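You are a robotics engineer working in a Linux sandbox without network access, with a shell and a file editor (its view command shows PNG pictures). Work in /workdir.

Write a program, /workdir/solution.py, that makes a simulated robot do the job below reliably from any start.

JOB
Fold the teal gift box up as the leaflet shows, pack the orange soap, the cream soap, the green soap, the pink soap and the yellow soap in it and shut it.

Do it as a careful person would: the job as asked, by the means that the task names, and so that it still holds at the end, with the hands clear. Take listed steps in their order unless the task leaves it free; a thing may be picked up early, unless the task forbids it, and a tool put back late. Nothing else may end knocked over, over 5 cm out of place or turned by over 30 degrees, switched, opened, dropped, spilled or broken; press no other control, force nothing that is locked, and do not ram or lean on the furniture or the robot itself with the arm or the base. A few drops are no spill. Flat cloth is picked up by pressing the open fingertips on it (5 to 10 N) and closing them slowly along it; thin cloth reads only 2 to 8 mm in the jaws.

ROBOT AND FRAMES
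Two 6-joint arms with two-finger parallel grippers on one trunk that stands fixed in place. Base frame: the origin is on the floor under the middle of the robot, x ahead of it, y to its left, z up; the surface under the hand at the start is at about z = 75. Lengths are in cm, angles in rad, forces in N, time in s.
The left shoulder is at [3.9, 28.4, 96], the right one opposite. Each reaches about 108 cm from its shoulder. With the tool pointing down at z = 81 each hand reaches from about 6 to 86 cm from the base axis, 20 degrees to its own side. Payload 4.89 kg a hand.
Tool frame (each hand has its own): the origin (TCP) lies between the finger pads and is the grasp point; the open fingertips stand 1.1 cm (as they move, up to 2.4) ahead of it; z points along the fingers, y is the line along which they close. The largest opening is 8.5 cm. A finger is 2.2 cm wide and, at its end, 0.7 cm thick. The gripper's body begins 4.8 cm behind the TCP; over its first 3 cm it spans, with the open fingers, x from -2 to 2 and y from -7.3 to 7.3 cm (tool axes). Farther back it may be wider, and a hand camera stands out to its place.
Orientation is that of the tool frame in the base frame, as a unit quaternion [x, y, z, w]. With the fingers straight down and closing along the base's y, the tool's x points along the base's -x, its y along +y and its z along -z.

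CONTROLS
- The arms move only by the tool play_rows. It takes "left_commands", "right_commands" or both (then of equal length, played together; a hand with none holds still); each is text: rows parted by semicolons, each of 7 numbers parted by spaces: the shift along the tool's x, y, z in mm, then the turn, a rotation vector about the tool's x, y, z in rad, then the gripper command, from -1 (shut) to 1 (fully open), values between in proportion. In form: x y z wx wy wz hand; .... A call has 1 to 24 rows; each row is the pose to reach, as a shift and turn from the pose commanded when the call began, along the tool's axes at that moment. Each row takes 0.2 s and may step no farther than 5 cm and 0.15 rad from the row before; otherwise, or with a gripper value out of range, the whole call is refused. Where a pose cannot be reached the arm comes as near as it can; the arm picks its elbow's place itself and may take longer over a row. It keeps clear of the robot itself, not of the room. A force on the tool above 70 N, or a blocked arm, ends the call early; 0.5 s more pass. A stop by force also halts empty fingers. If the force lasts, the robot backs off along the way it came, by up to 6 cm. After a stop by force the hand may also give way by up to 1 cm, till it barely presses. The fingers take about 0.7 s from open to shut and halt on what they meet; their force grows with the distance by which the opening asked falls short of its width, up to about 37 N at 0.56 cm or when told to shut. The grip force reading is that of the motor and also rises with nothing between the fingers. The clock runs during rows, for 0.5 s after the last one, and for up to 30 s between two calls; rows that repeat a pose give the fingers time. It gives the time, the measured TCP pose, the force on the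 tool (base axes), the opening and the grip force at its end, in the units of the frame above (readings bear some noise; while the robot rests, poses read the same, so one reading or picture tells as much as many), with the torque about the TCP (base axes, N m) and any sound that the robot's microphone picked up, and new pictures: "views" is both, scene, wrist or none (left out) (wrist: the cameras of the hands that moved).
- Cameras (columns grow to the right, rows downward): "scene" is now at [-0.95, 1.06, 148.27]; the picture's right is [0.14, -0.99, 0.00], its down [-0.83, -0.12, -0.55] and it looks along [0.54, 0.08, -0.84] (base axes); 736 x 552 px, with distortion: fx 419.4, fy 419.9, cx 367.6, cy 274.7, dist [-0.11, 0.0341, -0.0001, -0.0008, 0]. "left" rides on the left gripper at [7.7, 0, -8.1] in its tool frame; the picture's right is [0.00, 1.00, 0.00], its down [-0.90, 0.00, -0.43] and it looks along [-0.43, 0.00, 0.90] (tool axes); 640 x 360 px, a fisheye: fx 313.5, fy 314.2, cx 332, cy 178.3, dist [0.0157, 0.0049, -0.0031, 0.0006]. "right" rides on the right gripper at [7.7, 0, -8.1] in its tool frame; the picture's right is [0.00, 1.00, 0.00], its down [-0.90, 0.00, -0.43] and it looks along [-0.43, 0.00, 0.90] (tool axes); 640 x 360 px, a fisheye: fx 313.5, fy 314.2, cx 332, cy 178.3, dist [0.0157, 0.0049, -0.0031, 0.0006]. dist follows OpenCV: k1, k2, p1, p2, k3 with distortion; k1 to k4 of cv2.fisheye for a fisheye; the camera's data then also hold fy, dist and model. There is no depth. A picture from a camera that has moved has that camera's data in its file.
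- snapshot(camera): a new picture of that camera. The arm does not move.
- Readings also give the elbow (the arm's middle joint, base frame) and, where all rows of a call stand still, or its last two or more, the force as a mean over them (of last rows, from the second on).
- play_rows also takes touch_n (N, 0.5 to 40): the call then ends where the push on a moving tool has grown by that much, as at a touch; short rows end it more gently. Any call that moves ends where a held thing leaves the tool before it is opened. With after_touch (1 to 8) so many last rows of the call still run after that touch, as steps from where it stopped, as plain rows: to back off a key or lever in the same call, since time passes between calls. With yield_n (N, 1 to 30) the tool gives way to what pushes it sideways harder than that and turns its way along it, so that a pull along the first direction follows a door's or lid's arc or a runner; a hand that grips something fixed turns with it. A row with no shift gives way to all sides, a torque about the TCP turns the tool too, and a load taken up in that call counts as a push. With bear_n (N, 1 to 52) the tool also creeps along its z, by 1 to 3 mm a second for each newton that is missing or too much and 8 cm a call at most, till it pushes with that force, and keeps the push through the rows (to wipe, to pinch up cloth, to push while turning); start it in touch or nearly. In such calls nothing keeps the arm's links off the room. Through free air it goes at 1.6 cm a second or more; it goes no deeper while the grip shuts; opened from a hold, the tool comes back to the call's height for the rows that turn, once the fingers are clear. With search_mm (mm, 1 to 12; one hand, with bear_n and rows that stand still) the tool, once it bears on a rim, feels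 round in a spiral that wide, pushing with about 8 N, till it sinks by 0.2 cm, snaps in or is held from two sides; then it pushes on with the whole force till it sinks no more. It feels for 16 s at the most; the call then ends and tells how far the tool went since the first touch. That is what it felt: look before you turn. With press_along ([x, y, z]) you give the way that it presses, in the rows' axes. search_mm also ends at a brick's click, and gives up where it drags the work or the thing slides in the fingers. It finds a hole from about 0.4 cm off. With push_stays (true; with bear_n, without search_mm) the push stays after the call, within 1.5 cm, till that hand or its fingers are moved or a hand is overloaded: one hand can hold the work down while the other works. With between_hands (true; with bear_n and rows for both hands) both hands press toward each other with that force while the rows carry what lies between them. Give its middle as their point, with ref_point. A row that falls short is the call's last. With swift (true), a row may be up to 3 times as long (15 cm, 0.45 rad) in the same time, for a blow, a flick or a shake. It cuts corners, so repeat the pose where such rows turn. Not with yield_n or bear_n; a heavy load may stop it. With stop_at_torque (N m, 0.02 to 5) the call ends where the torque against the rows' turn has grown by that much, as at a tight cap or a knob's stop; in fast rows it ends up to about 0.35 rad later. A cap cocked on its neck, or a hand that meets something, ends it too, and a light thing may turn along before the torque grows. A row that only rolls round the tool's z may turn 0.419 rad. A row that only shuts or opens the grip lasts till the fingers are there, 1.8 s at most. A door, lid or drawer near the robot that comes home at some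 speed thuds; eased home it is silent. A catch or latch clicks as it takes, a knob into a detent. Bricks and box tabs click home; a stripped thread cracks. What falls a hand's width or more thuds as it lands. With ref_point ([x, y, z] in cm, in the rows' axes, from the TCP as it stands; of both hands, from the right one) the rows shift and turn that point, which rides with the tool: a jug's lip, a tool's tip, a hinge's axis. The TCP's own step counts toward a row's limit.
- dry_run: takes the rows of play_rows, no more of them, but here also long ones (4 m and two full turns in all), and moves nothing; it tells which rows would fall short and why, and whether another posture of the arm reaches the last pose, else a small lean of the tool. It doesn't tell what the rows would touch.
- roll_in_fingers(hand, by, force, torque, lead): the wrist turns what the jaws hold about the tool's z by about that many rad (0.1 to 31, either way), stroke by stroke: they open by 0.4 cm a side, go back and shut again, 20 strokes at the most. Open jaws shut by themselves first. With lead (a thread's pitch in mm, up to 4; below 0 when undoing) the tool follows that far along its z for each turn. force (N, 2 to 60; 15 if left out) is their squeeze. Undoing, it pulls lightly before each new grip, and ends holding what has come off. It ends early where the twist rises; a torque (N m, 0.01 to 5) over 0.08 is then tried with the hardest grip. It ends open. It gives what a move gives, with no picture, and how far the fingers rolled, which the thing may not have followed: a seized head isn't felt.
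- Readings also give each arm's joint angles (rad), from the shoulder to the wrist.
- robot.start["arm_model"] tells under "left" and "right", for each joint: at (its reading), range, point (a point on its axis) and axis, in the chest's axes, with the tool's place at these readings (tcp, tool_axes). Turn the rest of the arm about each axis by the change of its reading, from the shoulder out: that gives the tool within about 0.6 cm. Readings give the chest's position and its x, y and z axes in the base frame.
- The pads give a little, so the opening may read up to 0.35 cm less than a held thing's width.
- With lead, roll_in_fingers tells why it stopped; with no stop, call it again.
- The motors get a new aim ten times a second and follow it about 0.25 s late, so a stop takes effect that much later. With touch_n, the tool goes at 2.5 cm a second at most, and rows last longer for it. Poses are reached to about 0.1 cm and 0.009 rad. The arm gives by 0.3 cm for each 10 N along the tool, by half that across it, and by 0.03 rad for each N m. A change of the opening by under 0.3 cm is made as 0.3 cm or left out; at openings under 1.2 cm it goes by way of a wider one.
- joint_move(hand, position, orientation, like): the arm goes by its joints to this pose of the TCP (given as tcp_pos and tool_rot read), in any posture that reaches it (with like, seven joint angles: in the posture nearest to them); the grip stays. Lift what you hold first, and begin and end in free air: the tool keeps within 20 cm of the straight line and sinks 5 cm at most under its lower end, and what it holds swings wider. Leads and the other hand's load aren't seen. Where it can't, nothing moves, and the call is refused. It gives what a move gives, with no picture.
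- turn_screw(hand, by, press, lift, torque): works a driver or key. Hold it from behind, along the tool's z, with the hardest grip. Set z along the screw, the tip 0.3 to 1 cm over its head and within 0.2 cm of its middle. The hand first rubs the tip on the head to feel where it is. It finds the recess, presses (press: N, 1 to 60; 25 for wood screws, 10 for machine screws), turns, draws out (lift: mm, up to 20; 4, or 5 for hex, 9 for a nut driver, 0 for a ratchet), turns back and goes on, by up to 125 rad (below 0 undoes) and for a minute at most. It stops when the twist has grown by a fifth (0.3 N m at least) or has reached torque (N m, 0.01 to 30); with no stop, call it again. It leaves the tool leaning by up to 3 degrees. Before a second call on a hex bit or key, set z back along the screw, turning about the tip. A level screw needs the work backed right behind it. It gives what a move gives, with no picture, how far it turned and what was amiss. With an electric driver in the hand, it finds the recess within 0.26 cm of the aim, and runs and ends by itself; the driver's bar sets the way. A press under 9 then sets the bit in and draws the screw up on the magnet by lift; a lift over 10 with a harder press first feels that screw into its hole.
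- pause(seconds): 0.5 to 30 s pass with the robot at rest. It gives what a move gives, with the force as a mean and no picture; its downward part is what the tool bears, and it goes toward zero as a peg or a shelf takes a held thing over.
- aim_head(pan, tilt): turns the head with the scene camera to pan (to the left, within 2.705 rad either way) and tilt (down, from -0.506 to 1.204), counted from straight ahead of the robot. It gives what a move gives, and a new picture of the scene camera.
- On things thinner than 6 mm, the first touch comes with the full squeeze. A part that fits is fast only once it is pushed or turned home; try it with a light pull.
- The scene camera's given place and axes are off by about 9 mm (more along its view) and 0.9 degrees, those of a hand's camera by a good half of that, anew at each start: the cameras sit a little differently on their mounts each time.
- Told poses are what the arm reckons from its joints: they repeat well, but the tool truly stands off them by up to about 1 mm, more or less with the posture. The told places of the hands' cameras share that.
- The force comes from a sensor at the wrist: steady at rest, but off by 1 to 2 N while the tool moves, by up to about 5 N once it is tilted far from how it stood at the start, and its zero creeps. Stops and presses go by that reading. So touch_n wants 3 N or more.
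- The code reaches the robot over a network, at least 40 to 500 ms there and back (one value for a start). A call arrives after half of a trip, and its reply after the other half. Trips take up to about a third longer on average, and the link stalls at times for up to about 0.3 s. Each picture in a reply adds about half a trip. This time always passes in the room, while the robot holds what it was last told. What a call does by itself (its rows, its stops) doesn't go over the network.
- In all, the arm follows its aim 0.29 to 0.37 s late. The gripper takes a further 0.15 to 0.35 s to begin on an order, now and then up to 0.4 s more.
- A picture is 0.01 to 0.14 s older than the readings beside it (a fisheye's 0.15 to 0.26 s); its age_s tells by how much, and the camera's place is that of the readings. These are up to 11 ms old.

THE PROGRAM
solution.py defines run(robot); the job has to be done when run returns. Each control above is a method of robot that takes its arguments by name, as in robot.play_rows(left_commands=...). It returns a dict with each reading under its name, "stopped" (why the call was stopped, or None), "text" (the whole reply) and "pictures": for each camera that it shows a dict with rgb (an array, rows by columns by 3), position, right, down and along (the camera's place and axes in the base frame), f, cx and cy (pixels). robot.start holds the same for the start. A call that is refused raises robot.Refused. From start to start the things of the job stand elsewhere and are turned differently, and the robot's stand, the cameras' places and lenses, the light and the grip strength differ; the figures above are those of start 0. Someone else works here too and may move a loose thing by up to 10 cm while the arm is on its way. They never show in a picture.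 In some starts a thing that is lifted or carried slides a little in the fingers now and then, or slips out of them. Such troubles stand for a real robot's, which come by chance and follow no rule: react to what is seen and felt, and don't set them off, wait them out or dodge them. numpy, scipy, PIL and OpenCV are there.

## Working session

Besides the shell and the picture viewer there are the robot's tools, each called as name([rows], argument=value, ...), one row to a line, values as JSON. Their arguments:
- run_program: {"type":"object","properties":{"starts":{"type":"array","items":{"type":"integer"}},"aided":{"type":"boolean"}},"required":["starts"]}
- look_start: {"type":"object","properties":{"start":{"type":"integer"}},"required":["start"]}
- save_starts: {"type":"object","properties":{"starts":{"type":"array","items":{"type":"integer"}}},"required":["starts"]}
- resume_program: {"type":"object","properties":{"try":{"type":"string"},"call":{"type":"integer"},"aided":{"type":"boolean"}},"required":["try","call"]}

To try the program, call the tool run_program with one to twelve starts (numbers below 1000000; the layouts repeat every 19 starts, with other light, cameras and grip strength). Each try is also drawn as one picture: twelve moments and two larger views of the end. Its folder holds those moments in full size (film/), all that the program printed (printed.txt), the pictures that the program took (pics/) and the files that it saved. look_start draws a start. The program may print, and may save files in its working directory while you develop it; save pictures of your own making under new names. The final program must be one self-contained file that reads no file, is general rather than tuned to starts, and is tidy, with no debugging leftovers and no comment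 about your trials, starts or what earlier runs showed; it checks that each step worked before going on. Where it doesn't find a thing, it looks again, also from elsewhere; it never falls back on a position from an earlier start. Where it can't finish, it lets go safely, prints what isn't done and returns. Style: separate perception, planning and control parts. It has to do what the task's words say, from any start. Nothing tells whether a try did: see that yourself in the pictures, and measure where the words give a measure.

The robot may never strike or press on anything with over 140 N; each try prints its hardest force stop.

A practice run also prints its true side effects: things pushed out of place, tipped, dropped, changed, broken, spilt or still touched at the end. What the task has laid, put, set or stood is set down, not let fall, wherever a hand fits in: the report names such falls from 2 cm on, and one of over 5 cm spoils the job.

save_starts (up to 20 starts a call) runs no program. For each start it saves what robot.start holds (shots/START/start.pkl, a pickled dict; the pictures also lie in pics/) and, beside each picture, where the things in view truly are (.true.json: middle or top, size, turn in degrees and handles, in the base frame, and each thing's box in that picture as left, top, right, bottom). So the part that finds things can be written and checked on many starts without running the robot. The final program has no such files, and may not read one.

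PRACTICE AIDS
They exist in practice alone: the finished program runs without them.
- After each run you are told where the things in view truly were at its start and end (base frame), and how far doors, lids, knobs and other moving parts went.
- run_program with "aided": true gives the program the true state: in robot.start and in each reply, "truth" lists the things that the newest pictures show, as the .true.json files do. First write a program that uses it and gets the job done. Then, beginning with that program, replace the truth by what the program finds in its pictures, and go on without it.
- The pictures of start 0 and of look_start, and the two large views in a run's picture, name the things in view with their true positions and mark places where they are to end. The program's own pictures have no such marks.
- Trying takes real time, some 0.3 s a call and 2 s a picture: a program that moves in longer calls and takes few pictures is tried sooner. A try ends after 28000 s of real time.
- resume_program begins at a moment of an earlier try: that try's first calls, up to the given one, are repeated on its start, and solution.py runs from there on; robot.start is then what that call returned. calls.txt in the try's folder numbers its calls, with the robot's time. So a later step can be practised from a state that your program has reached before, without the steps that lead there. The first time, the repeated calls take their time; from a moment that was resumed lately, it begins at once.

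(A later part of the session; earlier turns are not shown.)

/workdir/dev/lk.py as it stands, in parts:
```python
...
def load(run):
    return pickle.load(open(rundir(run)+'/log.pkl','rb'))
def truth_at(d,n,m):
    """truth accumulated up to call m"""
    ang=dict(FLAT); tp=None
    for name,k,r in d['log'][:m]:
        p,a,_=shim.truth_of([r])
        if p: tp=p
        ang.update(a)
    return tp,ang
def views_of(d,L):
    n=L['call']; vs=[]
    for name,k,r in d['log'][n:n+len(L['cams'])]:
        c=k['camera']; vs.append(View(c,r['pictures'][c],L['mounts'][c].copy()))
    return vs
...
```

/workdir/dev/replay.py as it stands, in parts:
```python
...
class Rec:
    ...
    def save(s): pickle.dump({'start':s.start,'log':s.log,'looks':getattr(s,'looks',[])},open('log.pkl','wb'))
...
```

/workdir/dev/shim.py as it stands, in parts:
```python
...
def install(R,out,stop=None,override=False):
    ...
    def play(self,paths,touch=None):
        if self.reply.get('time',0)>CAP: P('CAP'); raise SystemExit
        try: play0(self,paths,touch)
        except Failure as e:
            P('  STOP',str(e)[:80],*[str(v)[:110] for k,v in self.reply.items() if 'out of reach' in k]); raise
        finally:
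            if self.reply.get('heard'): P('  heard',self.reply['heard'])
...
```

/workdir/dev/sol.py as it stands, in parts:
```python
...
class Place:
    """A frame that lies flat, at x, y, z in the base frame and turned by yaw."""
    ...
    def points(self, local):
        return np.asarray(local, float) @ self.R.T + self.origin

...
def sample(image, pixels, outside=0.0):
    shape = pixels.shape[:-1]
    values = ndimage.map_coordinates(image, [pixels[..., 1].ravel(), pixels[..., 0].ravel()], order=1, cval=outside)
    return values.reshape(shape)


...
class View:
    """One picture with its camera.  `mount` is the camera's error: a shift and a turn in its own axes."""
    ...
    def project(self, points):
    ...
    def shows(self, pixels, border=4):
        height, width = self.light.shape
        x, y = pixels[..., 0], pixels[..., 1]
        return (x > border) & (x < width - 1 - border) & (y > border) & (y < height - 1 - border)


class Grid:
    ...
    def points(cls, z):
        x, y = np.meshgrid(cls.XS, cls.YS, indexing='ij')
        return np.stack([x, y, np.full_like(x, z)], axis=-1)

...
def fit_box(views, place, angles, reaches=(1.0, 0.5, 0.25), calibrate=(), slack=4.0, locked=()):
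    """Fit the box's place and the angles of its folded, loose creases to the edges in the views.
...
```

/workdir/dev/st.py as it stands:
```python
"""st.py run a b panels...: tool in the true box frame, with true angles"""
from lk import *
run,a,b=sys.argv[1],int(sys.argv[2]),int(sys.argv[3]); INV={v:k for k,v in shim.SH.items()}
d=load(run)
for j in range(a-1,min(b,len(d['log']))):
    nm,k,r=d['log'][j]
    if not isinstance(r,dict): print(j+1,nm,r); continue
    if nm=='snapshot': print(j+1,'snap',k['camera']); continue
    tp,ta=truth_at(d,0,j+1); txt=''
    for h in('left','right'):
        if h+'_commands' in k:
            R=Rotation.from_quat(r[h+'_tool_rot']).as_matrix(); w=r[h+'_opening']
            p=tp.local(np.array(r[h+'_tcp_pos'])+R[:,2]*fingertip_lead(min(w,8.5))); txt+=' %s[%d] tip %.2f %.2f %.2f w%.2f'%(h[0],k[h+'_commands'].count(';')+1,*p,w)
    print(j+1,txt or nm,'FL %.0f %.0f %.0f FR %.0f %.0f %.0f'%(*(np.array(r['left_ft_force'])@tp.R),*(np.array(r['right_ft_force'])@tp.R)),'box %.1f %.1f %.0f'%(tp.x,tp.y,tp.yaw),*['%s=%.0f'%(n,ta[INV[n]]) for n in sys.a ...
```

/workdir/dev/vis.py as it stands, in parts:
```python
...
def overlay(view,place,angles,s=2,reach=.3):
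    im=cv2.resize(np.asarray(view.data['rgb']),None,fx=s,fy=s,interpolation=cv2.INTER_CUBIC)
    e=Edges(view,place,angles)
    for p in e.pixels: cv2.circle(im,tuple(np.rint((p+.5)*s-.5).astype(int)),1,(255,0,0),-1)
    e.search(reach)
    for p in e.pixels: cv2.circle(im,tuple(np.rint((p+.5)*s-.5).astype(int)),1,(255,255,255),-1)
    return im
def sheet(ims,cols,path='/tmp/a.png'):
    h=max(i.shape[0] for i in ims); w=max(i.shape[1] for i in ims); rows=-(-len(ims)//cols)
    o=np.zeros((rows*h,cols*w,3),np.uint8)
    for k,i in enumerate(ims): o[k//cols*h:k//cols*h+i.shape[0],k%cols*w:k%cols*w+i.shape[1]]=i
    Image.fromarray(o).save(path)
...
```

```bash
cd /workdir; for d in runs/05[5-8]_start*; do grep -H -B1 -A3 'left the tool\|slipped' $d/trace.txt | grep -v INJECT | cut -c6-190 | awk '/STOP|slipped|soap/' | head -12; done | head -120
```

```text
057_start19/trace.txt:[143]   STOP stopped in row 6 (right hand): the held thing left the tool; the commanded pose 
057_start19/trace.txt:[144]   STOP stopped in row 8 (right hand): the held thing left the tool; the commanded pose 
057_start21/trace.txt:[148]   STOP stopped in row 15 (right hand): the held thing left the tool; the commanded pose
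057_start21/trace.txt:[150]   STOP stopped in row 4 (right hand): the held thing left the tool; the commanded pose 
057_start25/trace.txt:[132]   STOP stopped in row 21 (right hand): the held thing left the tool; the commanded pose
057_start25/trace.txt:[152]   STOP stopped in row 24 (right hand): the held thing left the tool; the commanded pose
057_start25/trace.txt:[188]   STOP stopped in row 8 (right hand): the held thing left the tool; the commanded pose 
057_start27/trace.txt:[145]   STOP stopped in row 24 (right hand): the held thing left the tool; the commanded pose
057_start29/trace.txt-[341]   soap cream n1 h2.2 fit 0.03 err 0.20 0.09 -0.12 1 true [61.9, -6.8, 76.8] 79.0 tilt 0
057_start29/trace.txt:[345]   STOP stopped in row 4 (right hand): the held thing left the tool; the commanded pose 
057_start29/trace.txt-[347]   soap cream n1 h2.2 fit 0.04 err 0.11 0.04 -0.17 0 true [61.9, -6.7, 76.8] 76.0 tilt 0
057_start29/trace.txt-[349]   soap cream n1 h2.2 fit 0.03 err 0.13 0.00 -0.12 0 true [61.9, -6.7, 76.8] 76.0 tilt 0
057_start29/trace.txt-[356]   soap cream n1 h2.2 fit 0.02 err 0.16 -0.18 -0.20 0 true [46.8, 21.9, 82.6] -11.0 tilt 0
057_start29/trace.txt-[406]   soap yellow n1 h2.2 fit 0.04 err 0.30 -0.17 -0.23 1 true [48.8, -15.2, 76.8] 84.0 tilt 0
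057_start29/trace.txt:[412]   STOP stopped in row 5 (right hand): the held thing left the tool; the commanded pose 
057_start29/trace.txt-[414]   soap yellow n1 h2.2 fit 0.05 err 0.06 -0.16 0.20 -0 true [37.5, 7.1, 76.1] 79.0 tilt 0
057_start29/trace.txt-[416]   soap yellow n1 h2.2 fit 0.04 err 0.04 -0.19 0.10 -1 true [37.5, 7.1, 76.1] 79.0 tilt 0
057_start29/trace.txt-[418]   STOP stopped in row 5 (right hand): the force on the tool changed by as much as was a
057_start30/trace.txt:[129]   STOP stopped in row 24 (right hand): the held thing left the tool; the commanded pose
057_start30/trace.txt:[166]   STOP stopped in row 1 (right hand): the held thing left the tool; the commanded pose 
057_start30/trace.txt:[203]   STOP stopped in row 8 (right hand): the held thing left the tool; the commanded pose 
057_start36/trace.txt:[143]   STOP stopped in row 3 (right hand): the held thing left the tool; the commanded pose 
057_start36/trace.txt:[144]   STOP stopped in row 8 (right hand): the held thing left the tool; the commanded pose 
057_start37/trace.txt:[143]   STOP stopped in row 15 (right hand): the held thing left the tool; the commanded pose
057_start37/trace.txt:[144]   STOP stopped in row 7 (right hand): the held thing left the tool; the commanded pose 
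057_start37/trace.txt:[145]   STOP stopped in row 5 (right hand): the held thing left the tool; the commanded pose 
057_start37/trace.txt:[212]   STOP stopped in row 4 (right hand): the held thing left the tool; the commanded pose 
058_start19/trace.txt-[291]   soap orange n1 h2.2 fit 0.10 err -0.90 0.65 1.46 1 true [43.0, -23.6, 76.8] -16.0 tilt 0
058_start19/trace.txt:[295]   STOP stopped in row 4 (right hand): the held thing left the tool; the commanded pose 
058_start19/trace.txt-[297]   soap orange n1 h2.2 fit 0.06 err 0.17 0.12 -0.28 1 true [43.1, -23.5, 76.8] -18.0 tilt 0
058_start19/trace.txt-[297]   soap orange n1 h2.2 fit 0.05 err -0.69 0.38 1.83 1 true [43.1, -23.5, 76.8] -18.0 tilt 0
058_start19/trace.txt-[299]   soap orange n1 h2.2 fit 0.03 err 0.14 0.17 -0.21 1 true [43.1, -23.5, 76.8] -18.0 tilt 0
058_start24/trace.txt:[314]   STOP stopped in row 6 (right hand): the held thing left the tool; the commanded pose 
058_start24/trace.txt-[316]   soap orange n2 h2.2 fit 0.07 err 0.12 0.22 -0.25 1 true [63.4, -10.5, 76.8] 90.0 tilt 180
058_start24/trace.txt-[316]   soap orange n2 h2.2 fit 0.09 err 0.12 0.22 1.78 0 true [63.4, -10.5, 76.8] 90.0 tilt 180
058_start24/trace.txt-[318]   soap orange n1 h2.2 fit 0.03 err -0.20 0.34 -0.11 1 true [63.4, -10.5, 76.8] 90.0 tilt 180
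058_start25/trace.txt-[340]   soap yellow n1 h2.2 fit 0.09 err -0.14 0.00 0.77 1 true [52.4, -15.1, 76.8] -114.0 tilt 0
058_start25/trace.txt:[344]   STOP stopped in row 4 (right hand): the held thing left the tool; the commanded pose 
058_start25/trace.txt-[346]   soap yellow n1 h2.2 fit 0.06 err 0.06 -0.04 -0.23 0 true [52.3, -15.2, 76.8] -114.0 tilt 0
058_start25/trace.txt-[346]   soap yellow n1 h2.2 fit 0.09 err -0.08 0.01 1.47 1 true [52.3, -15.2, 76.8] -114.0 tilt 0
058_start25/trace.txt-[348]   soap yellow n1 h2.2 fit 0.04 err 0.26 -0.16 -0.24 -0 true [52.3, -15.2, 76.8] -114.0 tilt 0
058_start36/trace.txt-[347]   soap pink n1 h2.2 fit 0.09 err -0.34 -0.22 1.09 -1 true [49.9, -19.6, 76.8] -111.0 tilt 0
058_start36/trace.txt:[352]   STOP stopped in row 8 (right hand): the held thing left the tool; the commanded pose 
058_start36/trace.txt-[354]   soap pink n1 h2.2 fit 0.03 err -0.01 0.02 -0.14 0 true [46.4, -13.1, 76.8] -139.0 tilt 0
058_start36/trace.txt-[354]   soap pink n1 h2.2 fit 0.05 err -0.74 0.19 1.64 -0 true [46.4, -13.1, 76.8] -139.0 tilt 0
058_start36/trace.txt-[356]   soap pink n1 h2.2 fit 0.03 err -0.09 0.15 -0.08 -0 true [46.4, -13.1, 76.8] -139.0 tilt 0grep: runs/056_start14/trace.txt: No such file or directory
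grep: runs/056_start16/trace.txt: No such file or directory
grep: runs/056_start18/trace.txt: No such file or directory
grep: runs/056_start9/trace.txt: No such file or directory
```

```bash
cd /workdir/dev; grep -n 'roll_front' -A14 ../runs/058_start31/trace.txt | cut -c1-170 | head -24; echo; grep 'raise_back' -A22 ../runs/058_start22/trace.txt | cut -c1-190 | head -40
```

```text
31:[139] roll_front t=373
32-[139]   slide -1 (54 34 -110) (52 22 -85)
33-[142]   look sup 0.73 err -0.03 -0.02 -0.2
34-[148]   look sup 0.68 err -0.12 0.03 -0.1 LS=88(89)
35-[155]   look sup 0.75 err -0.06 -0.11 -0.1
36-[187]   look sup 0.48 err -0.32 -0.24 -0.2 IW=45(97) WT=56(84) FW=52(54) RS=88(85)
37-[191] !! Trying again: the front wall is not locked
38-[195]   look sup 0.69 err -0.02 -0.16 0.5 IW=45(54) WT=56(51)
39:[195] roll_front t=507
40-[201]   look sup 0.57 err -0.02 -0.32 0.5 IW=45(53) WT=56(49)
41-[215]   heard click, click
42-[220]   look sup 0.67 err 0.02 -0.11 0.5 WT=93(83) FW=89(94) IW=86(97) LF=90(88)
43-[220] raise_back t=573
44-[220]   slide -1 (52 22 -88) (38 18 -110)
45-[223]   look sup 0.71 err 0.03 -0.12 0.5 WT=93(83) IW=86(97)
46-[229]   look sup 0.55 err 0.09 -0.06 0.1 WT=93(83) IW=86(97)
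47-[236]   look sup 0.64 err 0.08 -0.11 -0.0 IW=86(97) WT=93(83)
48-[247]   look sup 0.50 err 0.03 0.07 1.0 IW=86(97) BW=30(35) WT=93(83)
49-[257]   look sup 0.63 err -0.09 -0.07 0.3 BW=2(1)
50-[257] fold_wings t=670
51-[257]   slide -1 (38 18 -109) (40 18 -75)
52-[260]   look sup 0.52 err 0.07 -0.08 0.6 WT=93(83) IW=86(97)
53-[266]   look sup 0.58 err 0.07 -0.19 0.2 WT=93(83) IW=86(97)

[154] raise_back t=408
[154]   slide 1 (48 12 -69) (33 15 -95)
[157]   look sup 0.65 err -0.02 -0.10 0.4 WT=89(83) IW=90(97)
[163]   look sup 0.64 err -0.10 -0.16 0.1 WT=89(83) IW=90(97)
[170]   look sup 0.49 err 0.10 -0.03 0.5 IW=90(97) WT=89(83)
[182] look FAILED
[186] !! Trying again: lost sight of the box
[190]   look sup 0.63 err -0.07 -0.06 0.6 WT=89(83) IW=90(97) BW=29(27)
[190] raise_back t=500
[190]   slide 1 (33 15 -94) (30 8 -85)
[193]   look sup 0.64 err -0.11 -0.09 0.6 WT=89(83) IW=90(97)
[199]   look sup 0.61 err -0.10 -0.16 0.3 WT=89(83) IW=90(97) LB=91(87)
[205]   look sup 0.37 err 0.13 -0.35 0.9 IW=90(97) WT=89(83)
[214]   look sup 0.59 err 0.03 0.06 0.4 RW=12(0) BW=2(3)
[214] fold_wings t=561
[214]   slide 1 (30 7 -85) (32 12 -75)
[217]   look sup 0.57 err -0.04 -0.06 0.4 WT=89(83) IW=90(97)
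[223]   look sup 0.62 err -0.09 -0.07 -0.2 WT=89(83) IW=90(97)
[230]   look sup 0.62 err -0.05 -0.06 0.1 FL=3(2) RW=12(0) FLAP=20(39)
[241]   look sup 0.73 err -0.10 -0.17 -0.3 RW=12(0) FLAP=20(39) LW=48(47)
[244]   look sup 0.60 err 0.13 -0.19 0.1 FL=0(0) RW=12(0) FLAP=20(39)
[251]   look sup 0.68 err 0.16 -0.15 0.1 FL=4(2) FLAP=20(39) RW=12(0)
[262]   look sup 0.71 err 0.12 -0.18 -0.0 FLAP=20(39) RW=49(49)
[265]   look sup 0.62 err -0.06 0.05 -0.1 FL=0(0) FLAP=20(39)
[265] fold_flap t=666
[265]   slide 1 (31 12 -75) (30 14 -95)
[268]   look sup 0.59 err -0.12 -0.13 -0.1 WT=89(83) IW=90(97)
[274]   look sup 0.64 err -0.09 -0.12 0.2 WT=89(83) IW=90(97)
[280]   look sup 0.34 err 0.00 0.51 0.2 FL=4(6) FLAP=20(38)
[287]   look sup 0.53 err 0.01 -0.04 0.1 FLAP=78(79)
[290]   look sup 0.61 err 0.01 -0.21 0.0 FL=0(0) WT=89(83) IW=90(97)
```

```bash
cd /workdir/dev; python3 st.py 058_start31 156 186 FW WT IW RF LF | cut -c1-210; echo; python3 st.py 058_start33 150 185 FW WT IW 2>/dev/null | cut -c1-10 | head -0; grep -n roll_front -A3 ../runs/058_start33/trace.txt
```

```text
156  r[5] tip -0.01 -16.95 9.38 w4.48 FL 0 5 33 FR 0 0 0 box 52.5 22.5 -85 FW=0 WT=0 IW=-0 RF=87 LF=86  
157  r[4] tip 0.00 -16.99 0.81 w4.48 FL 0 5 33 FR -0 0 1 box 52.5 22.5 -85 FW=0 WT=0 IW=-0 RF=87 LF=86  
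158  r[3] tip 0.03 -16.97 0.32 w4.52 FL 0 5 33 FR -0 0 2 box 52.5 22.5 -85 FW=0 WT=0 IW=-0 RF=87 LF=86  
159  r[8] tip -0.03 -15.89 0.28 w4.64 FL -0 6 33 FR 2 -11 3 box 52.5 22.5 -85 FW=0 WT=0 IW=-0 RF=87 LF=86  
160  r[2] tip -0.03 -15.86 0.28 w4.72 FL -0 6 33 FR -0 -14 4 box 52.5 22.5 -85 FW=-0 WT=0 IW=-0 RF=87 LF=86  
161  r[22] tip -0.02 -16.50 3.19 w4.48 FL -0 6 33 FR -0 1 -0 box 52.5 22.5 -85 FW=1 WT=5 IW=14 RF=87 LF=86  
162  r[8] tip -0.01 -16.12 1.26 w3.20 FL 0 6 33 FR -1 -1 -1 box 52.5 22.5 -85 FW=1 WT=5 IW=14 RF=87 LF=86  
163  r[18] tip 0.01 -7.76 9.22 w3.20 FL -0 6 33 FR -1 -3 1 box 52.5 22.5 -85 FW=69 WT=12 IW=24 RF=87 LF=87  
164  r[10] tip -0.01 -19.12 5.23 w3.20 FL -0 5 33 FR -1 0 -1 box 52.5 22.5 -85 FW=25 WT=4 IW=12 RF=87 LF=86  
165  r[10] tip -0.02 -17.80 1.77 w0.00 FL 0 5 34 FR 0 -1 -0 box 52.5 22.5 -85 FW=25 WT=4 IW=12 RF=87 LF=86  
166  r[11] tip -0.01 -9.43 7.51 w0.00 FL 0 5 33 FR -0 -3 0 box 52.5 22.5 -85 FW=76 WT=10 IW=20 RF=87 LF=88  
167  r[24] tip 0.01 -6.72 6.19 w4.25 FL 0 5 33 FR -0 1 4 box 52.4 22.5 -85 FW=90 WT=41 IW=31 RF=94 LF=91  
168  r[6] tip -0.01 -7.05 6.02 w4.84 FL 0 5 33 FR -1 -0 3 box 52.4 22.5 -85 FW=91 WT=42 IW=32 RF=95 LF=92  
169  r[24] tip -0.02 -6.84 3.08 w3.24 FL -0 -0 4 FR -0 -1 0 box 52.5 22.5 -85 FW=88 WT=95 IW=35 RF=90 LF=90 stopped in row 23 (right hand): the held 
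170  r[24] tip 0.05 -7.02 1.55 w2.72 FL 1 -0 2 FR -1 1 1 box 52.6 22.6 -85 FW=88 WT=97 IW=55 RF=90 LF=90 stopped in row 4 (right hand): the held  
171  l[3] tip -3.08 3.00 3.64 w0.00 FL 0 0 0 FR 0 -0 1 box 52.5 22.6 -85 FW=89 WT=97 IW=55 RF=90 LF=90  
172  l[14] tip -7.50 -7.70 6.59 w0.00 FL 1 -0 0 FR -1 -1 1 box 52.5 22.6 -85 FW=89 WT=97 IW=55 RF=90 LF=90  
173  l[8] tip -7.50 -7.66 5.38 w0.00 FL 2 -5 24 FR -2 1 0 box 52.5 22.6 -85 FW=89 WT=97 IW=55 RF=90 LF=90  
174  r[5] tip 0.04 -7.25 1.36 w2.20 FL 1 0 3 FR -0 0 1 box 52.2 22.3 -87 FW=89 WT=92 IW=69 RF=90 LF=90 stopped in row 3 (right hand): the held  
175  l[1] tip -7.53 -7.65 5.43 w0.00 FL 1 -6 36 FR -1 1 -1 box 52.2 22.3 -87 FW=89 WT=91 IW=71 RF=90 LF=90  
176  r[6] tip 0.04 -7.27 1.36 w2.16 FL 2 -4 34 FR 2 7 3 box 52.2 22.3 -87 FW=89 WT=90 IW=72 RF=90 LF=90  
177  r[5] tip 0.06 -7.29 1.38 w2.12 FL -0 -8 35 FR 1 7 3 box 52.2 22.3 -87 FW=89 WT=89 IW=74 RF=90 LF=90  
178  l[1] tip -7.55 -7.62 5.41 w0.00 FL -0 -9 40 FR 2 7 4 box 52.2 22.3 -87 FW=89 WT=89 IW=74 RF=90 LF=90  
179  r[6] tip 0.06 -7.30 1.38 w2.09 FL -0 -9 40 FR 3 4 4 box 52.2 22.3 -87 FW=89 WT=88 IW=75 RF=90 LF=90  
180  r[5] tip 0.07 -7.30 1.39 w2.03 FL 0 -9 40 FR 3 4 4 box 52.2 22.3 -87 FW=89 WT=87 IW=76 RF=90 LF=90  
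181  l[1] tip -7.55 -7.62 5.41 w0.00 FL 0 -11 48 FR 2 5 4 box 52.2 22.3 -87 FW=89 WT=87 IW=76 RF=90 LF=90  
182  r[6] tip 0.07 -7.30 1.39 w2.03 FL -0 -11 49 FR 2 5 3 box 52.2 22.3 -87 FW=89 WT=86 IW=78 RF=90 LF=90  
183  r[8] tip -0.05 -7.59 8.98 w3.04 FL 0 -9 45 FR -0 -0 -1 box 52.2 22.3 -87 FW=89 WT=89 IW=74 RF=90 LF=90  
184  l[5] tip -7.37 -8.10 8.31 w0.00 FL 0 -0 0 FR -1 -0 -0 box 52.5 22.3 -88 FW=52 WT=56 IW=45 RF=87 LF=86  
185  r[4] tip 5.27 -10.67 14.05 w4.55 FL 1 -0 0 FR -1 0 -1 box 52.5 22.3 -88 FW=52 WT=56 IW=45 RF=87 LF=86  
186  l[14] tip -14.19 -2.80 13.94 w4.48 FL -0 -0 0 FR -1 -0 -0 box 52.5 22.3 -88 FW=52 WT=56 IW=45 RF=87 LF=86  

23:[108] roll_front t=286
24-[115]   look sup 0.77 err 0.14 -0.06 -0.1
25-[138]   heard click, click
26-[145]   look sup 0.45 err 0.13 -0.16 -0.3 WT=81(83) LS=89(85) RF=90(88) FW=90(95) IW=98(97) LF=90(87) RS=89(84)
```

```bash
cd /workdir/dev; python3 st.py 058_start22 199 214 BW LID RW LW FLAP | cut -c1-210; python3 lk.py 058_start22 181 t
```

```text
199 snap right
200  l[13] tip -9.10 19.83 24.02 w4.52 FL 0 -0 0 FR 0 -0 0 box 30.1 7.5 -85 BW=29 LID=-0 RW=0 LW=0 FLAP=20  
201  r[13] tip 1.39 1.44 12.44 w0.00 FL 0 -0 0 FR -1 -0 -0 box 30.1 7.5 -85 BW=29 LID=-0 RW=0 LW=0 FLAP=20  
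202  r[4] tip 1.32 1.33 1.63 w0.00 FL 0 -0 -0 FR -1 0 -1 box 30.1 7.5 -85 BW=29 LID=-0 RW=0 LW=0 FLAP=20  
203  r[6] tip 1.30 1.44 0.70 w0.00 FL 0 0 0 FR 1 -6 32 box 30.1 7.5 -85 BW=29 LID=-0 RW=0 LW=0 FLAP=20  
204  r[2] tip 1.30 1.44 0.70 w0.00 FL 0 -0 0 FR -2 -6 33 box 30.1 7.5 -85 BW=29 LID=-0 RW=0 LW=0 FLAP=20  
205 snap left
206  l[5] tip -3.05 15.63 10.40 w0.00 FL -1 0 0 FR -2 -6 33 box 30.1 7.5 -85 BW=29 LID=-0 RW=0 LW=0 FLAP=20  
207  l[9] tip -3.19 21.60 1.58 w0.00 FL -1 0 -0 FR -2 -6 33 box 30.1 7.5 -85 BW=6 LID=-3 RW=0 LW=0 FLAP=20  
208  l[6] tip -3.19 21.63 0.61 w0.00 FL -2 -6 32 FR -2 -5 32 box 30.1 7.5 -85 BW=0 LID=-0 RW=0 LW=0 FLAP=20  
209  l[2] tip -3.20 21.62 0.61 w0.00 FL -0 1 32 FR -2 -5 32 box 30.1 7.5 -85 BW=0 LID=-0 RW=0 LW=0 FLAP=20  
210 pause FL 0 1 32 FR -2 -5 32 box 30.1 7.5 -85 BW=0 LID=-0 RW=0 LW=0 FLAP=20  
211  l[9] tip -3.15 19.65 7.33 w0.00 FL -1 1 0 FR -2 -6 33 box 30.1 7.5 -85 BW=2 LID=-0 RW=0 LW=0 FLAP=20  
212  l[15] tip -14.13 13.53 13.99 w4.56 FL 0 -0 -0 FR -1 -5 32 box 30.1 7.5 -85 BW=2 LID=-0 RW=0 LW=0 FLAP=20  
213  r[16] tip 14.01 7.89 13.95 w4.48 FL 1 -1 0 FR -0 0 0 box 30.1 7.5 -85 BW=2 LID=-0 RW=12 LW=0 FLAP=20  
214 snap left
both 0.21 0.69 -0.1 0.14 {'front wall': (90, 89), 'wall top': (83, 89), 'inner wall': (97, 90), 'back wall': (66, 30), 'lid': (6, 0), 'flap': (0, 20), 'left side': (89, 89), 'left front ear': (90, 90), 'left back ear': (89, 91), 'right side': (90, 90), 'right front ear': (90, 90), 'right back ear': (89, 90)}
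left 0.21 0.69 -0.1 0.14 {'front wall': (90, 89), 'wall top': (83, 89), 'inner wall': (97, 90), 'back wall': (66, 30), 'lid': (6, 0), 'left side': (89, 89), 'left front ear': (90, 90), 'left back ear': (89, 91), 'right side': (90, 90), 'right front ear': (90, 90), 'right back ear': (89, 90)} [ 0.276  0.202 -0.631  0.004 -0.001 -0.005]
```

```bash
cd /workdir/dev; sed -i 's/try: play0(self,paths,touch)/try: return play0(self,paths,touch)/' shim.py; cp /tmp/a.png /tmp/b.png; ls ../runs/058_start22/film ../runs/058_start22/pics | head -60 | tr '\n' ' '; python3 - <<'E'
import pickle
d=pickle.load(open('/workdir/runs/058_start22/log.pkl','rb'))
for j,(n,k,r) in enumerate(d['log'],1):
    if 176<j<262 and isinstance(r,dict):
        for t in r.get('truth') or []:
            if 'right lid wing' in t['name']: print(j,round(t['now']),end='; ')
E
```

```text
../runs/058_start22/film: 00_0s.png 01_28s.png 02_67s.png 03_101s.png 04_169s.png 05_253s.png 06_358s.png 07_482s.png 08_665s.png 09_786s.png 10_920s.png 11_1050s.png  ../runs/058_start22/pics: 000_left.json 000_left.png 000_right.json 000_right.png 000_scene.json 000_scene.png 006_scene.json 006_scene.png 007_scene.json 007_scene.png 013_left.json 013_left.png 015_left.json 015_left.png 018_left.json 018_left.png 020_left.json 020_left.png 024_right.json 024_right.png 027_right.json 027_right.png 029_right.json 029_right.png 032_right.json 032_right.png 036_scene.json 036_scene.png 045_left.json 045_left.png 053_left.json 053_left.png 068_left.json 068_left.png 072_left.json 072_left.png 079_left.json 079_left.png 087_right.json 087_right.png 100_right.json 100_right.png 102_right.json 102_right.png 111_right.json 188 0; 189 0; 190 0; 191 0; 192 0; 193 0; 194 0; 195 0; 196 0; 197 0; 198 0; 199 0; 200 0; 213 12; 214 12; 215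 12; 218 12; 219 12; 220 12; 221 12; 225 12; 226 12; 227 12; 228 12; 229 12; 230 12; 231 12; 232 12; 233 12; 234 12; 235 12; 236 12; 237 12; 238 12; 239 12; 240 12; 241 12; 242 12; 243 12; 244 12; 245 12; 246 12; 247 12; 248 12; 249 12; 250 12; 251 12; 252 12; 253 12; 254 12; 255 12; 256 20; 257 20; 258 94; 259 94; 260 49; 261 49; 
```

View /tmp/b.png

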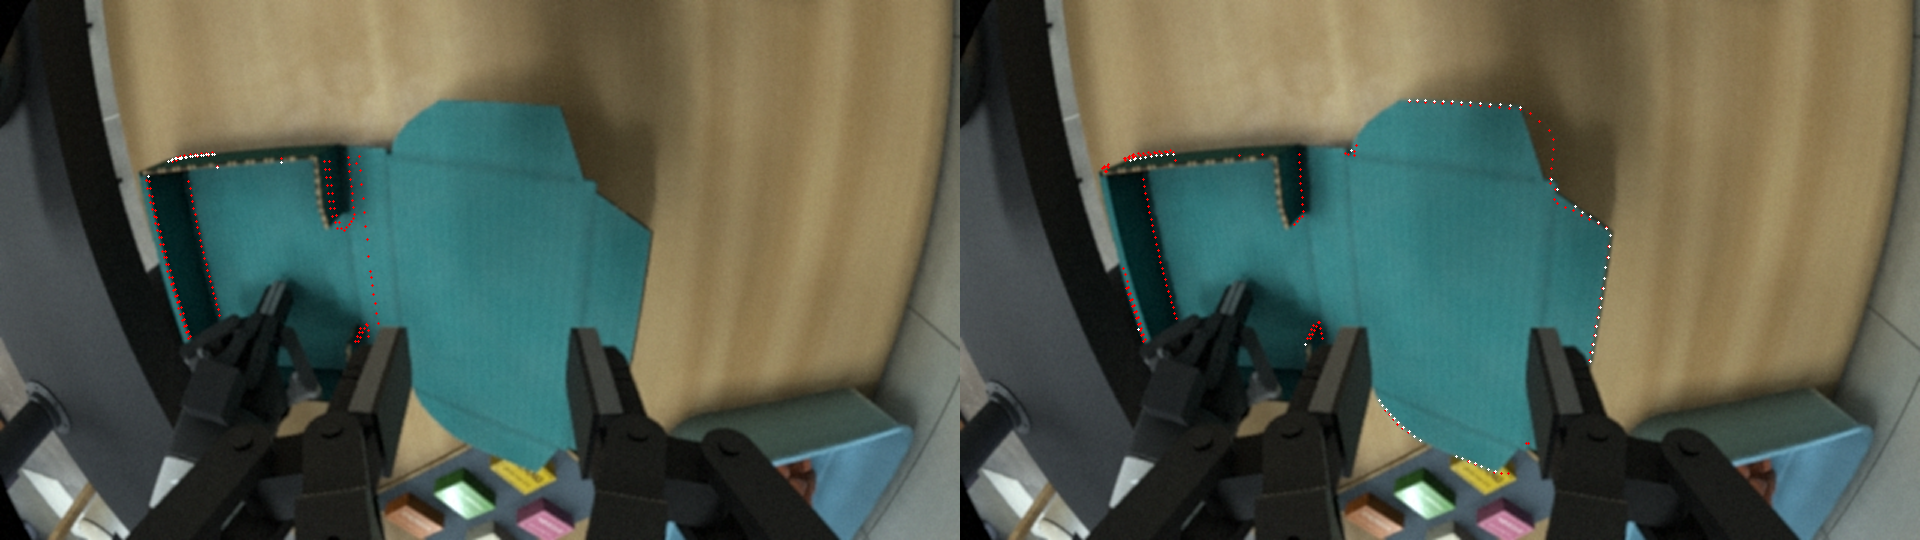

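```bash
cd /workdir/dev; python3 - <<'E'
from lk import *
d=load('058_start22'); out=[]
for call in (170,205,214,230):
    L=min(d['looks'],key=lambda L:abs(L['call']+len(L['cams'])-call)); vs=views_of(d,L); tp,ta=truth_at(d,L['call'],L['call']+len(vs))
    out.append(overlay(vs[0],Place(tp.x,tp.y,tp.yaw,L['place'][3]),ta,1.5))
sheet(out,2)
E
```

```text
(no output)
```

View /tmp/a.png

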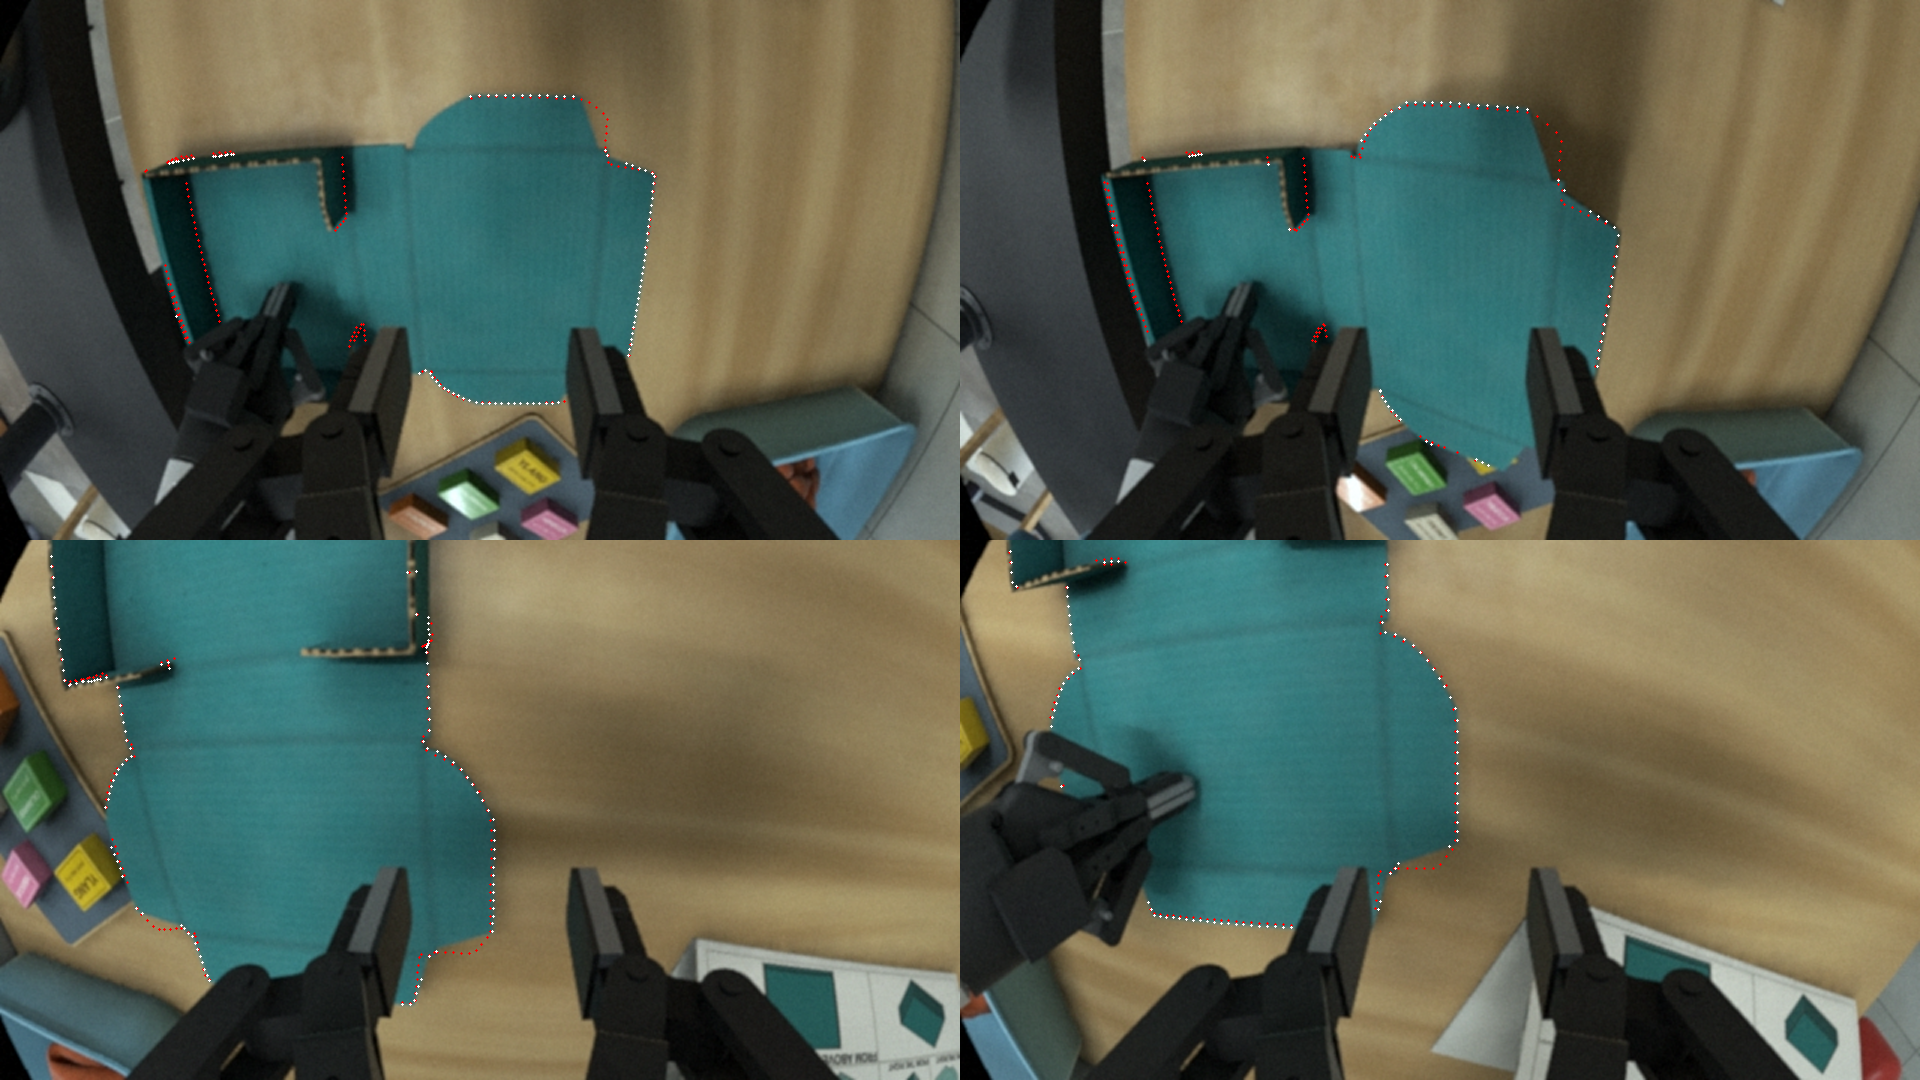

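```bash
cd /workdir/dev; python3 - <<'E'
from lk import *
out=[]
for run in ('058_start22','058_start19','058_start24','058_start25','058_start33','058_start37'):
    d=load(run); best=None
    for L in d['looks']:
        tp,ta=truth_at(d,L['call'],L['call']+len(L['cams']))
        if abs(ta['back wall'])>0.5 or abs(ta['flap'])>1 or abs(ta['left wing'])>1 or abs(ta['right wing'])>1: continue
        for v in views_of(d,L):
            pl=Place(tp.x,tp.y,tp.yaw,L['place'][3])
            for s in(-1,1):
                c=pl.points((s*12,28,0.3)); px=v.project(c)
                if v.shows(px,40) and sample(v.foreign,v.project(pl.points([(s*u,w,0.3) for u in(9,11,13,14) for w in(26,28,30,32)]))).max()<.5:
                    dist=np.linalg.norm(c-v.origin)
                    if best is None or dist<best[0]: best=(dist,v,pl,s)
    _,v,pl,s=best; k=30
    uu,vv=np.meshgrid(np.arange(3,17,1/k),np.arange(34,11,-1/k))
    px=v.project(pl.points(np.stack([s*uu,vv,0*uu+0.3],-1))).astype(np.float32)
    im=cv2.remap(np.asarray(v.data['rgb']),px[...,0],px[...,1],cv2.INTER_CUBIC).copy()
    for n in('right wing','flap','lid'):
        P=np.array([((u-3)*k,(34-w)*k) for u,w,_ in PANELS[n].outline]).round().astype(np.int32); cv2.polylines(im,[P],True,(255,0,0),1)
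    out.append(im)
from PIL import Image
Image.fromarray(np.vstack([np.hstack(out[:3]),np.hstack(out[3:])])).save('/tmp/a.png')
E
```

```text
(no output)
```

View /tmp/a.png

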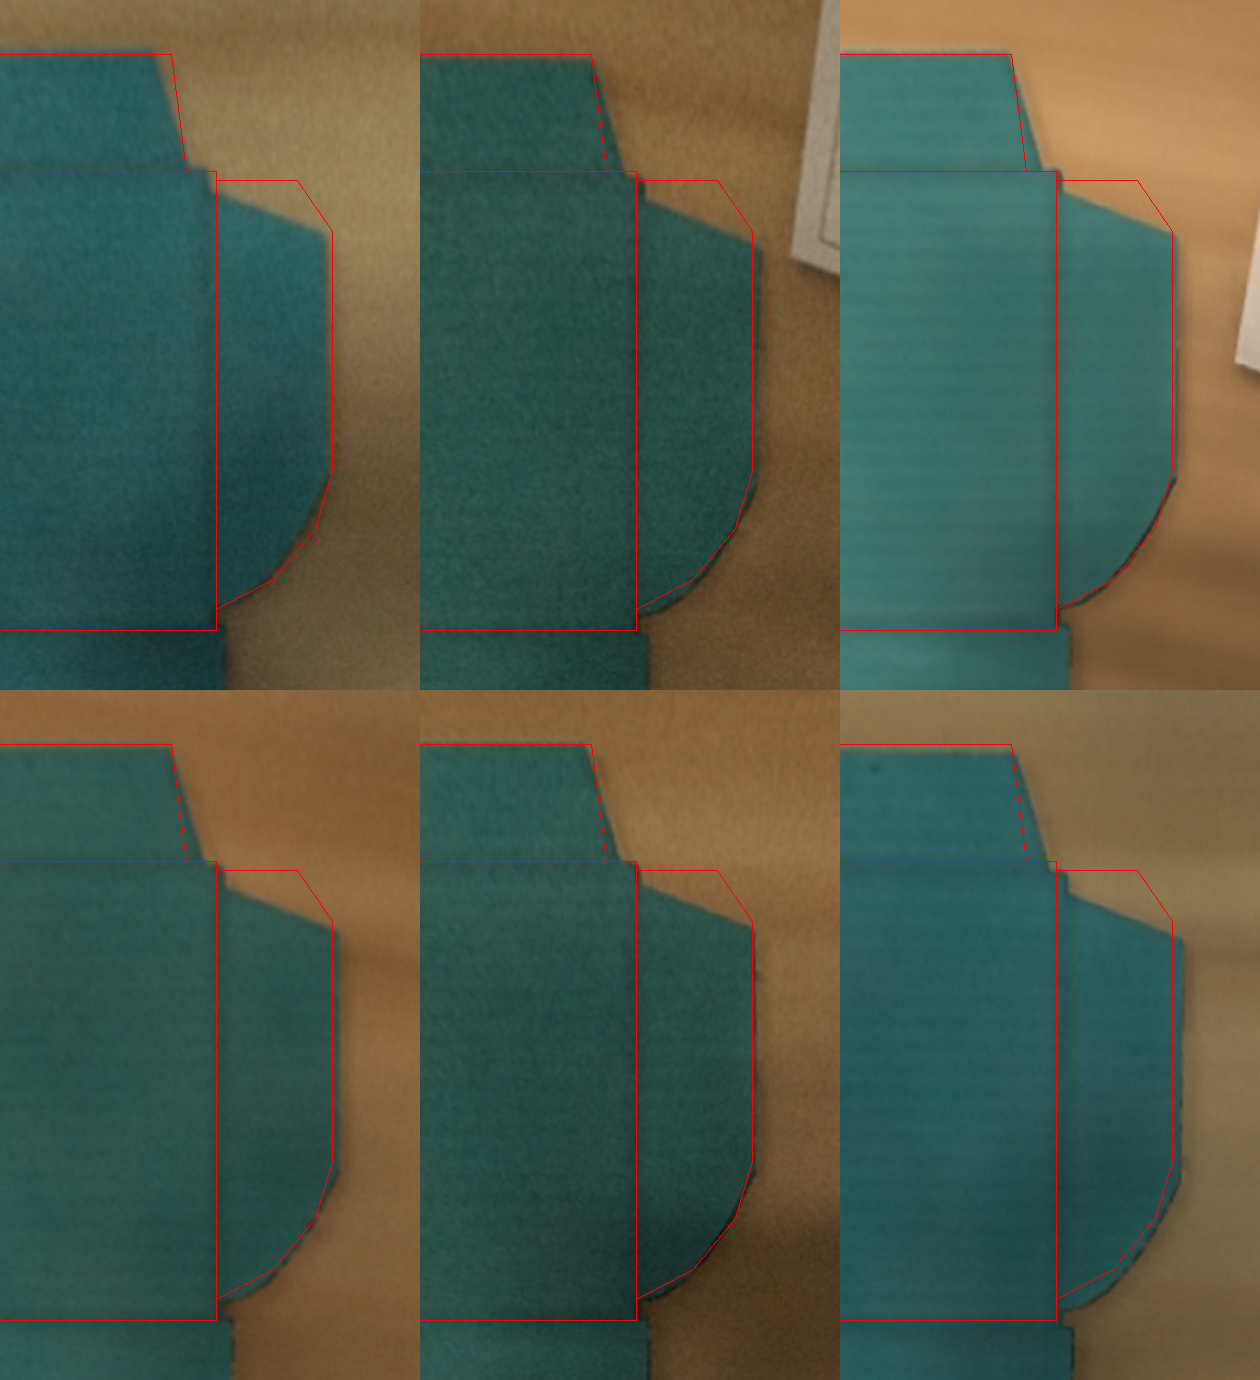

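```bash
cd /workdir/dev; cat > t15.py <<'E'
from lk import *
k=24
uu,vv=np.meshgrid(np.arange(-17,17,1/k),np.arange(34,-20,-1/k)); acc=np.zeros(uu.shape); W=np.zeros(uu.shape)
runs=[r.split('/')[-1] for r in sorted(glob.glob('/workdir/runs/05[78]_start*'))]
for run in runs:
    d=load(run); L=d['looks'][0]; mounts=L['mounts']
    for j,(n,kk,r) in enumerate(d['log'][:40]):
        if n!='snapshot' or kk['camera']=='scene' or j>=L['call']: continue
        tp,ta=truth_at(d,0,j+1); v=View(kk['camera'],r['pictures'][kk['camera']],mounts[kk['camera']].copy())
        pl=fit_box([v],Place(tp.x,tp.y,tp.yaw,L['place'][3]),FLAT,(0.5,0.25)).place
        P=pl.points(np.stack([uu,vv,0*uu+0.3],-1)); px=v.project(P); dist=np.linalg.norm(P-v.origin,axis=-1)
        w=v.shows(px)*(sample(v.foreign,px,1)<.1)*(30/dist)**4
        acc+=w*sample(v.teal.astype(np.float32),px); W+=w
acc=acc+acc[:,::-1]; W=W+W[:,::-1]; m=(acc/np.maximum(W,1e-6))[:,uu.shape[1]//2:]
np.save('/tmp/blank.npy',m)
E
python3 t15.py; cat > t16.py <<'E'
from lk import *
k=24; m=np.load('/tmp/blank.npy'); im=cv2.cvtColor((m*200).astype(np.uint8),cv2.COLOR_GRAY2RGB); im=cv2.resize(im,None,fx=2,fy=2); K=2*k
for n,p in PANELS.items():
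    P=np.array([(u*K,(34-w)*K) for u,w,_ in p.outline]).round().astype(np.int32); cv2.polylines(im,[P],True,(255,0,0),1)
h=im.shape[0]//2
from PIL import Image
Image.fromarray(np.hstack([im[:h],im[h:2*h]])).save('/tmp/a.png')
c=max(cv2.findContours((m>.5).astype(np.uint8),cv2.RETR_EXTERNAL,cv2.CHAIN_APPROX_NONE)[0],key=len)
print([(round(x/k,2),round(34-y/k,2)) for x,y in cv2.approxPolyDP(c,1.6,True)[:,0].tolist()])
E
python3 t16.py
```

```text
[(0.0, 32.0), (0.0, -17.96), (3.88, -17.92), (4.58, -18.25), (7.0, -18.25), (7.83, -17.92), (9.71, -17.92), (9.88, -17.67), (10.21, -12.96), (10.79, -12.54), (11.0, -12.92), (11.04, -13.38), (11.25, -13.5), (14.04, -13.46), (14.5, -12.71), (15.04, -11.42), (15.04, -7.83), (15.21, -7.5), (15.25, -3.38), (15.21, 7.58), (15.0, 8.17), (15.0, 11.38), (14.46, 12.58), (14.0, 13.25), (11.12, 13.25), (11.0, 13.08), (11.04, 8.25), (10.88, 7.96), (10.67, 7.96), (10.46, 8.25), (10.46, 12.75), (10.04, 13.33), (10.12, 13.62), (10.33, 13.83), (11.25, 14.21), (12.33, 15.25), (13.12, 16.46), (13.88, 18.0), (13.88, 25.79), (13.71, 26.0), (10.5, 27.21), (10.17, 27.42), (9.96, 27.96), (9.58, 28.17), (9.33, 28.54), (8.42, 31.75), (8.21, 32.0)]
```

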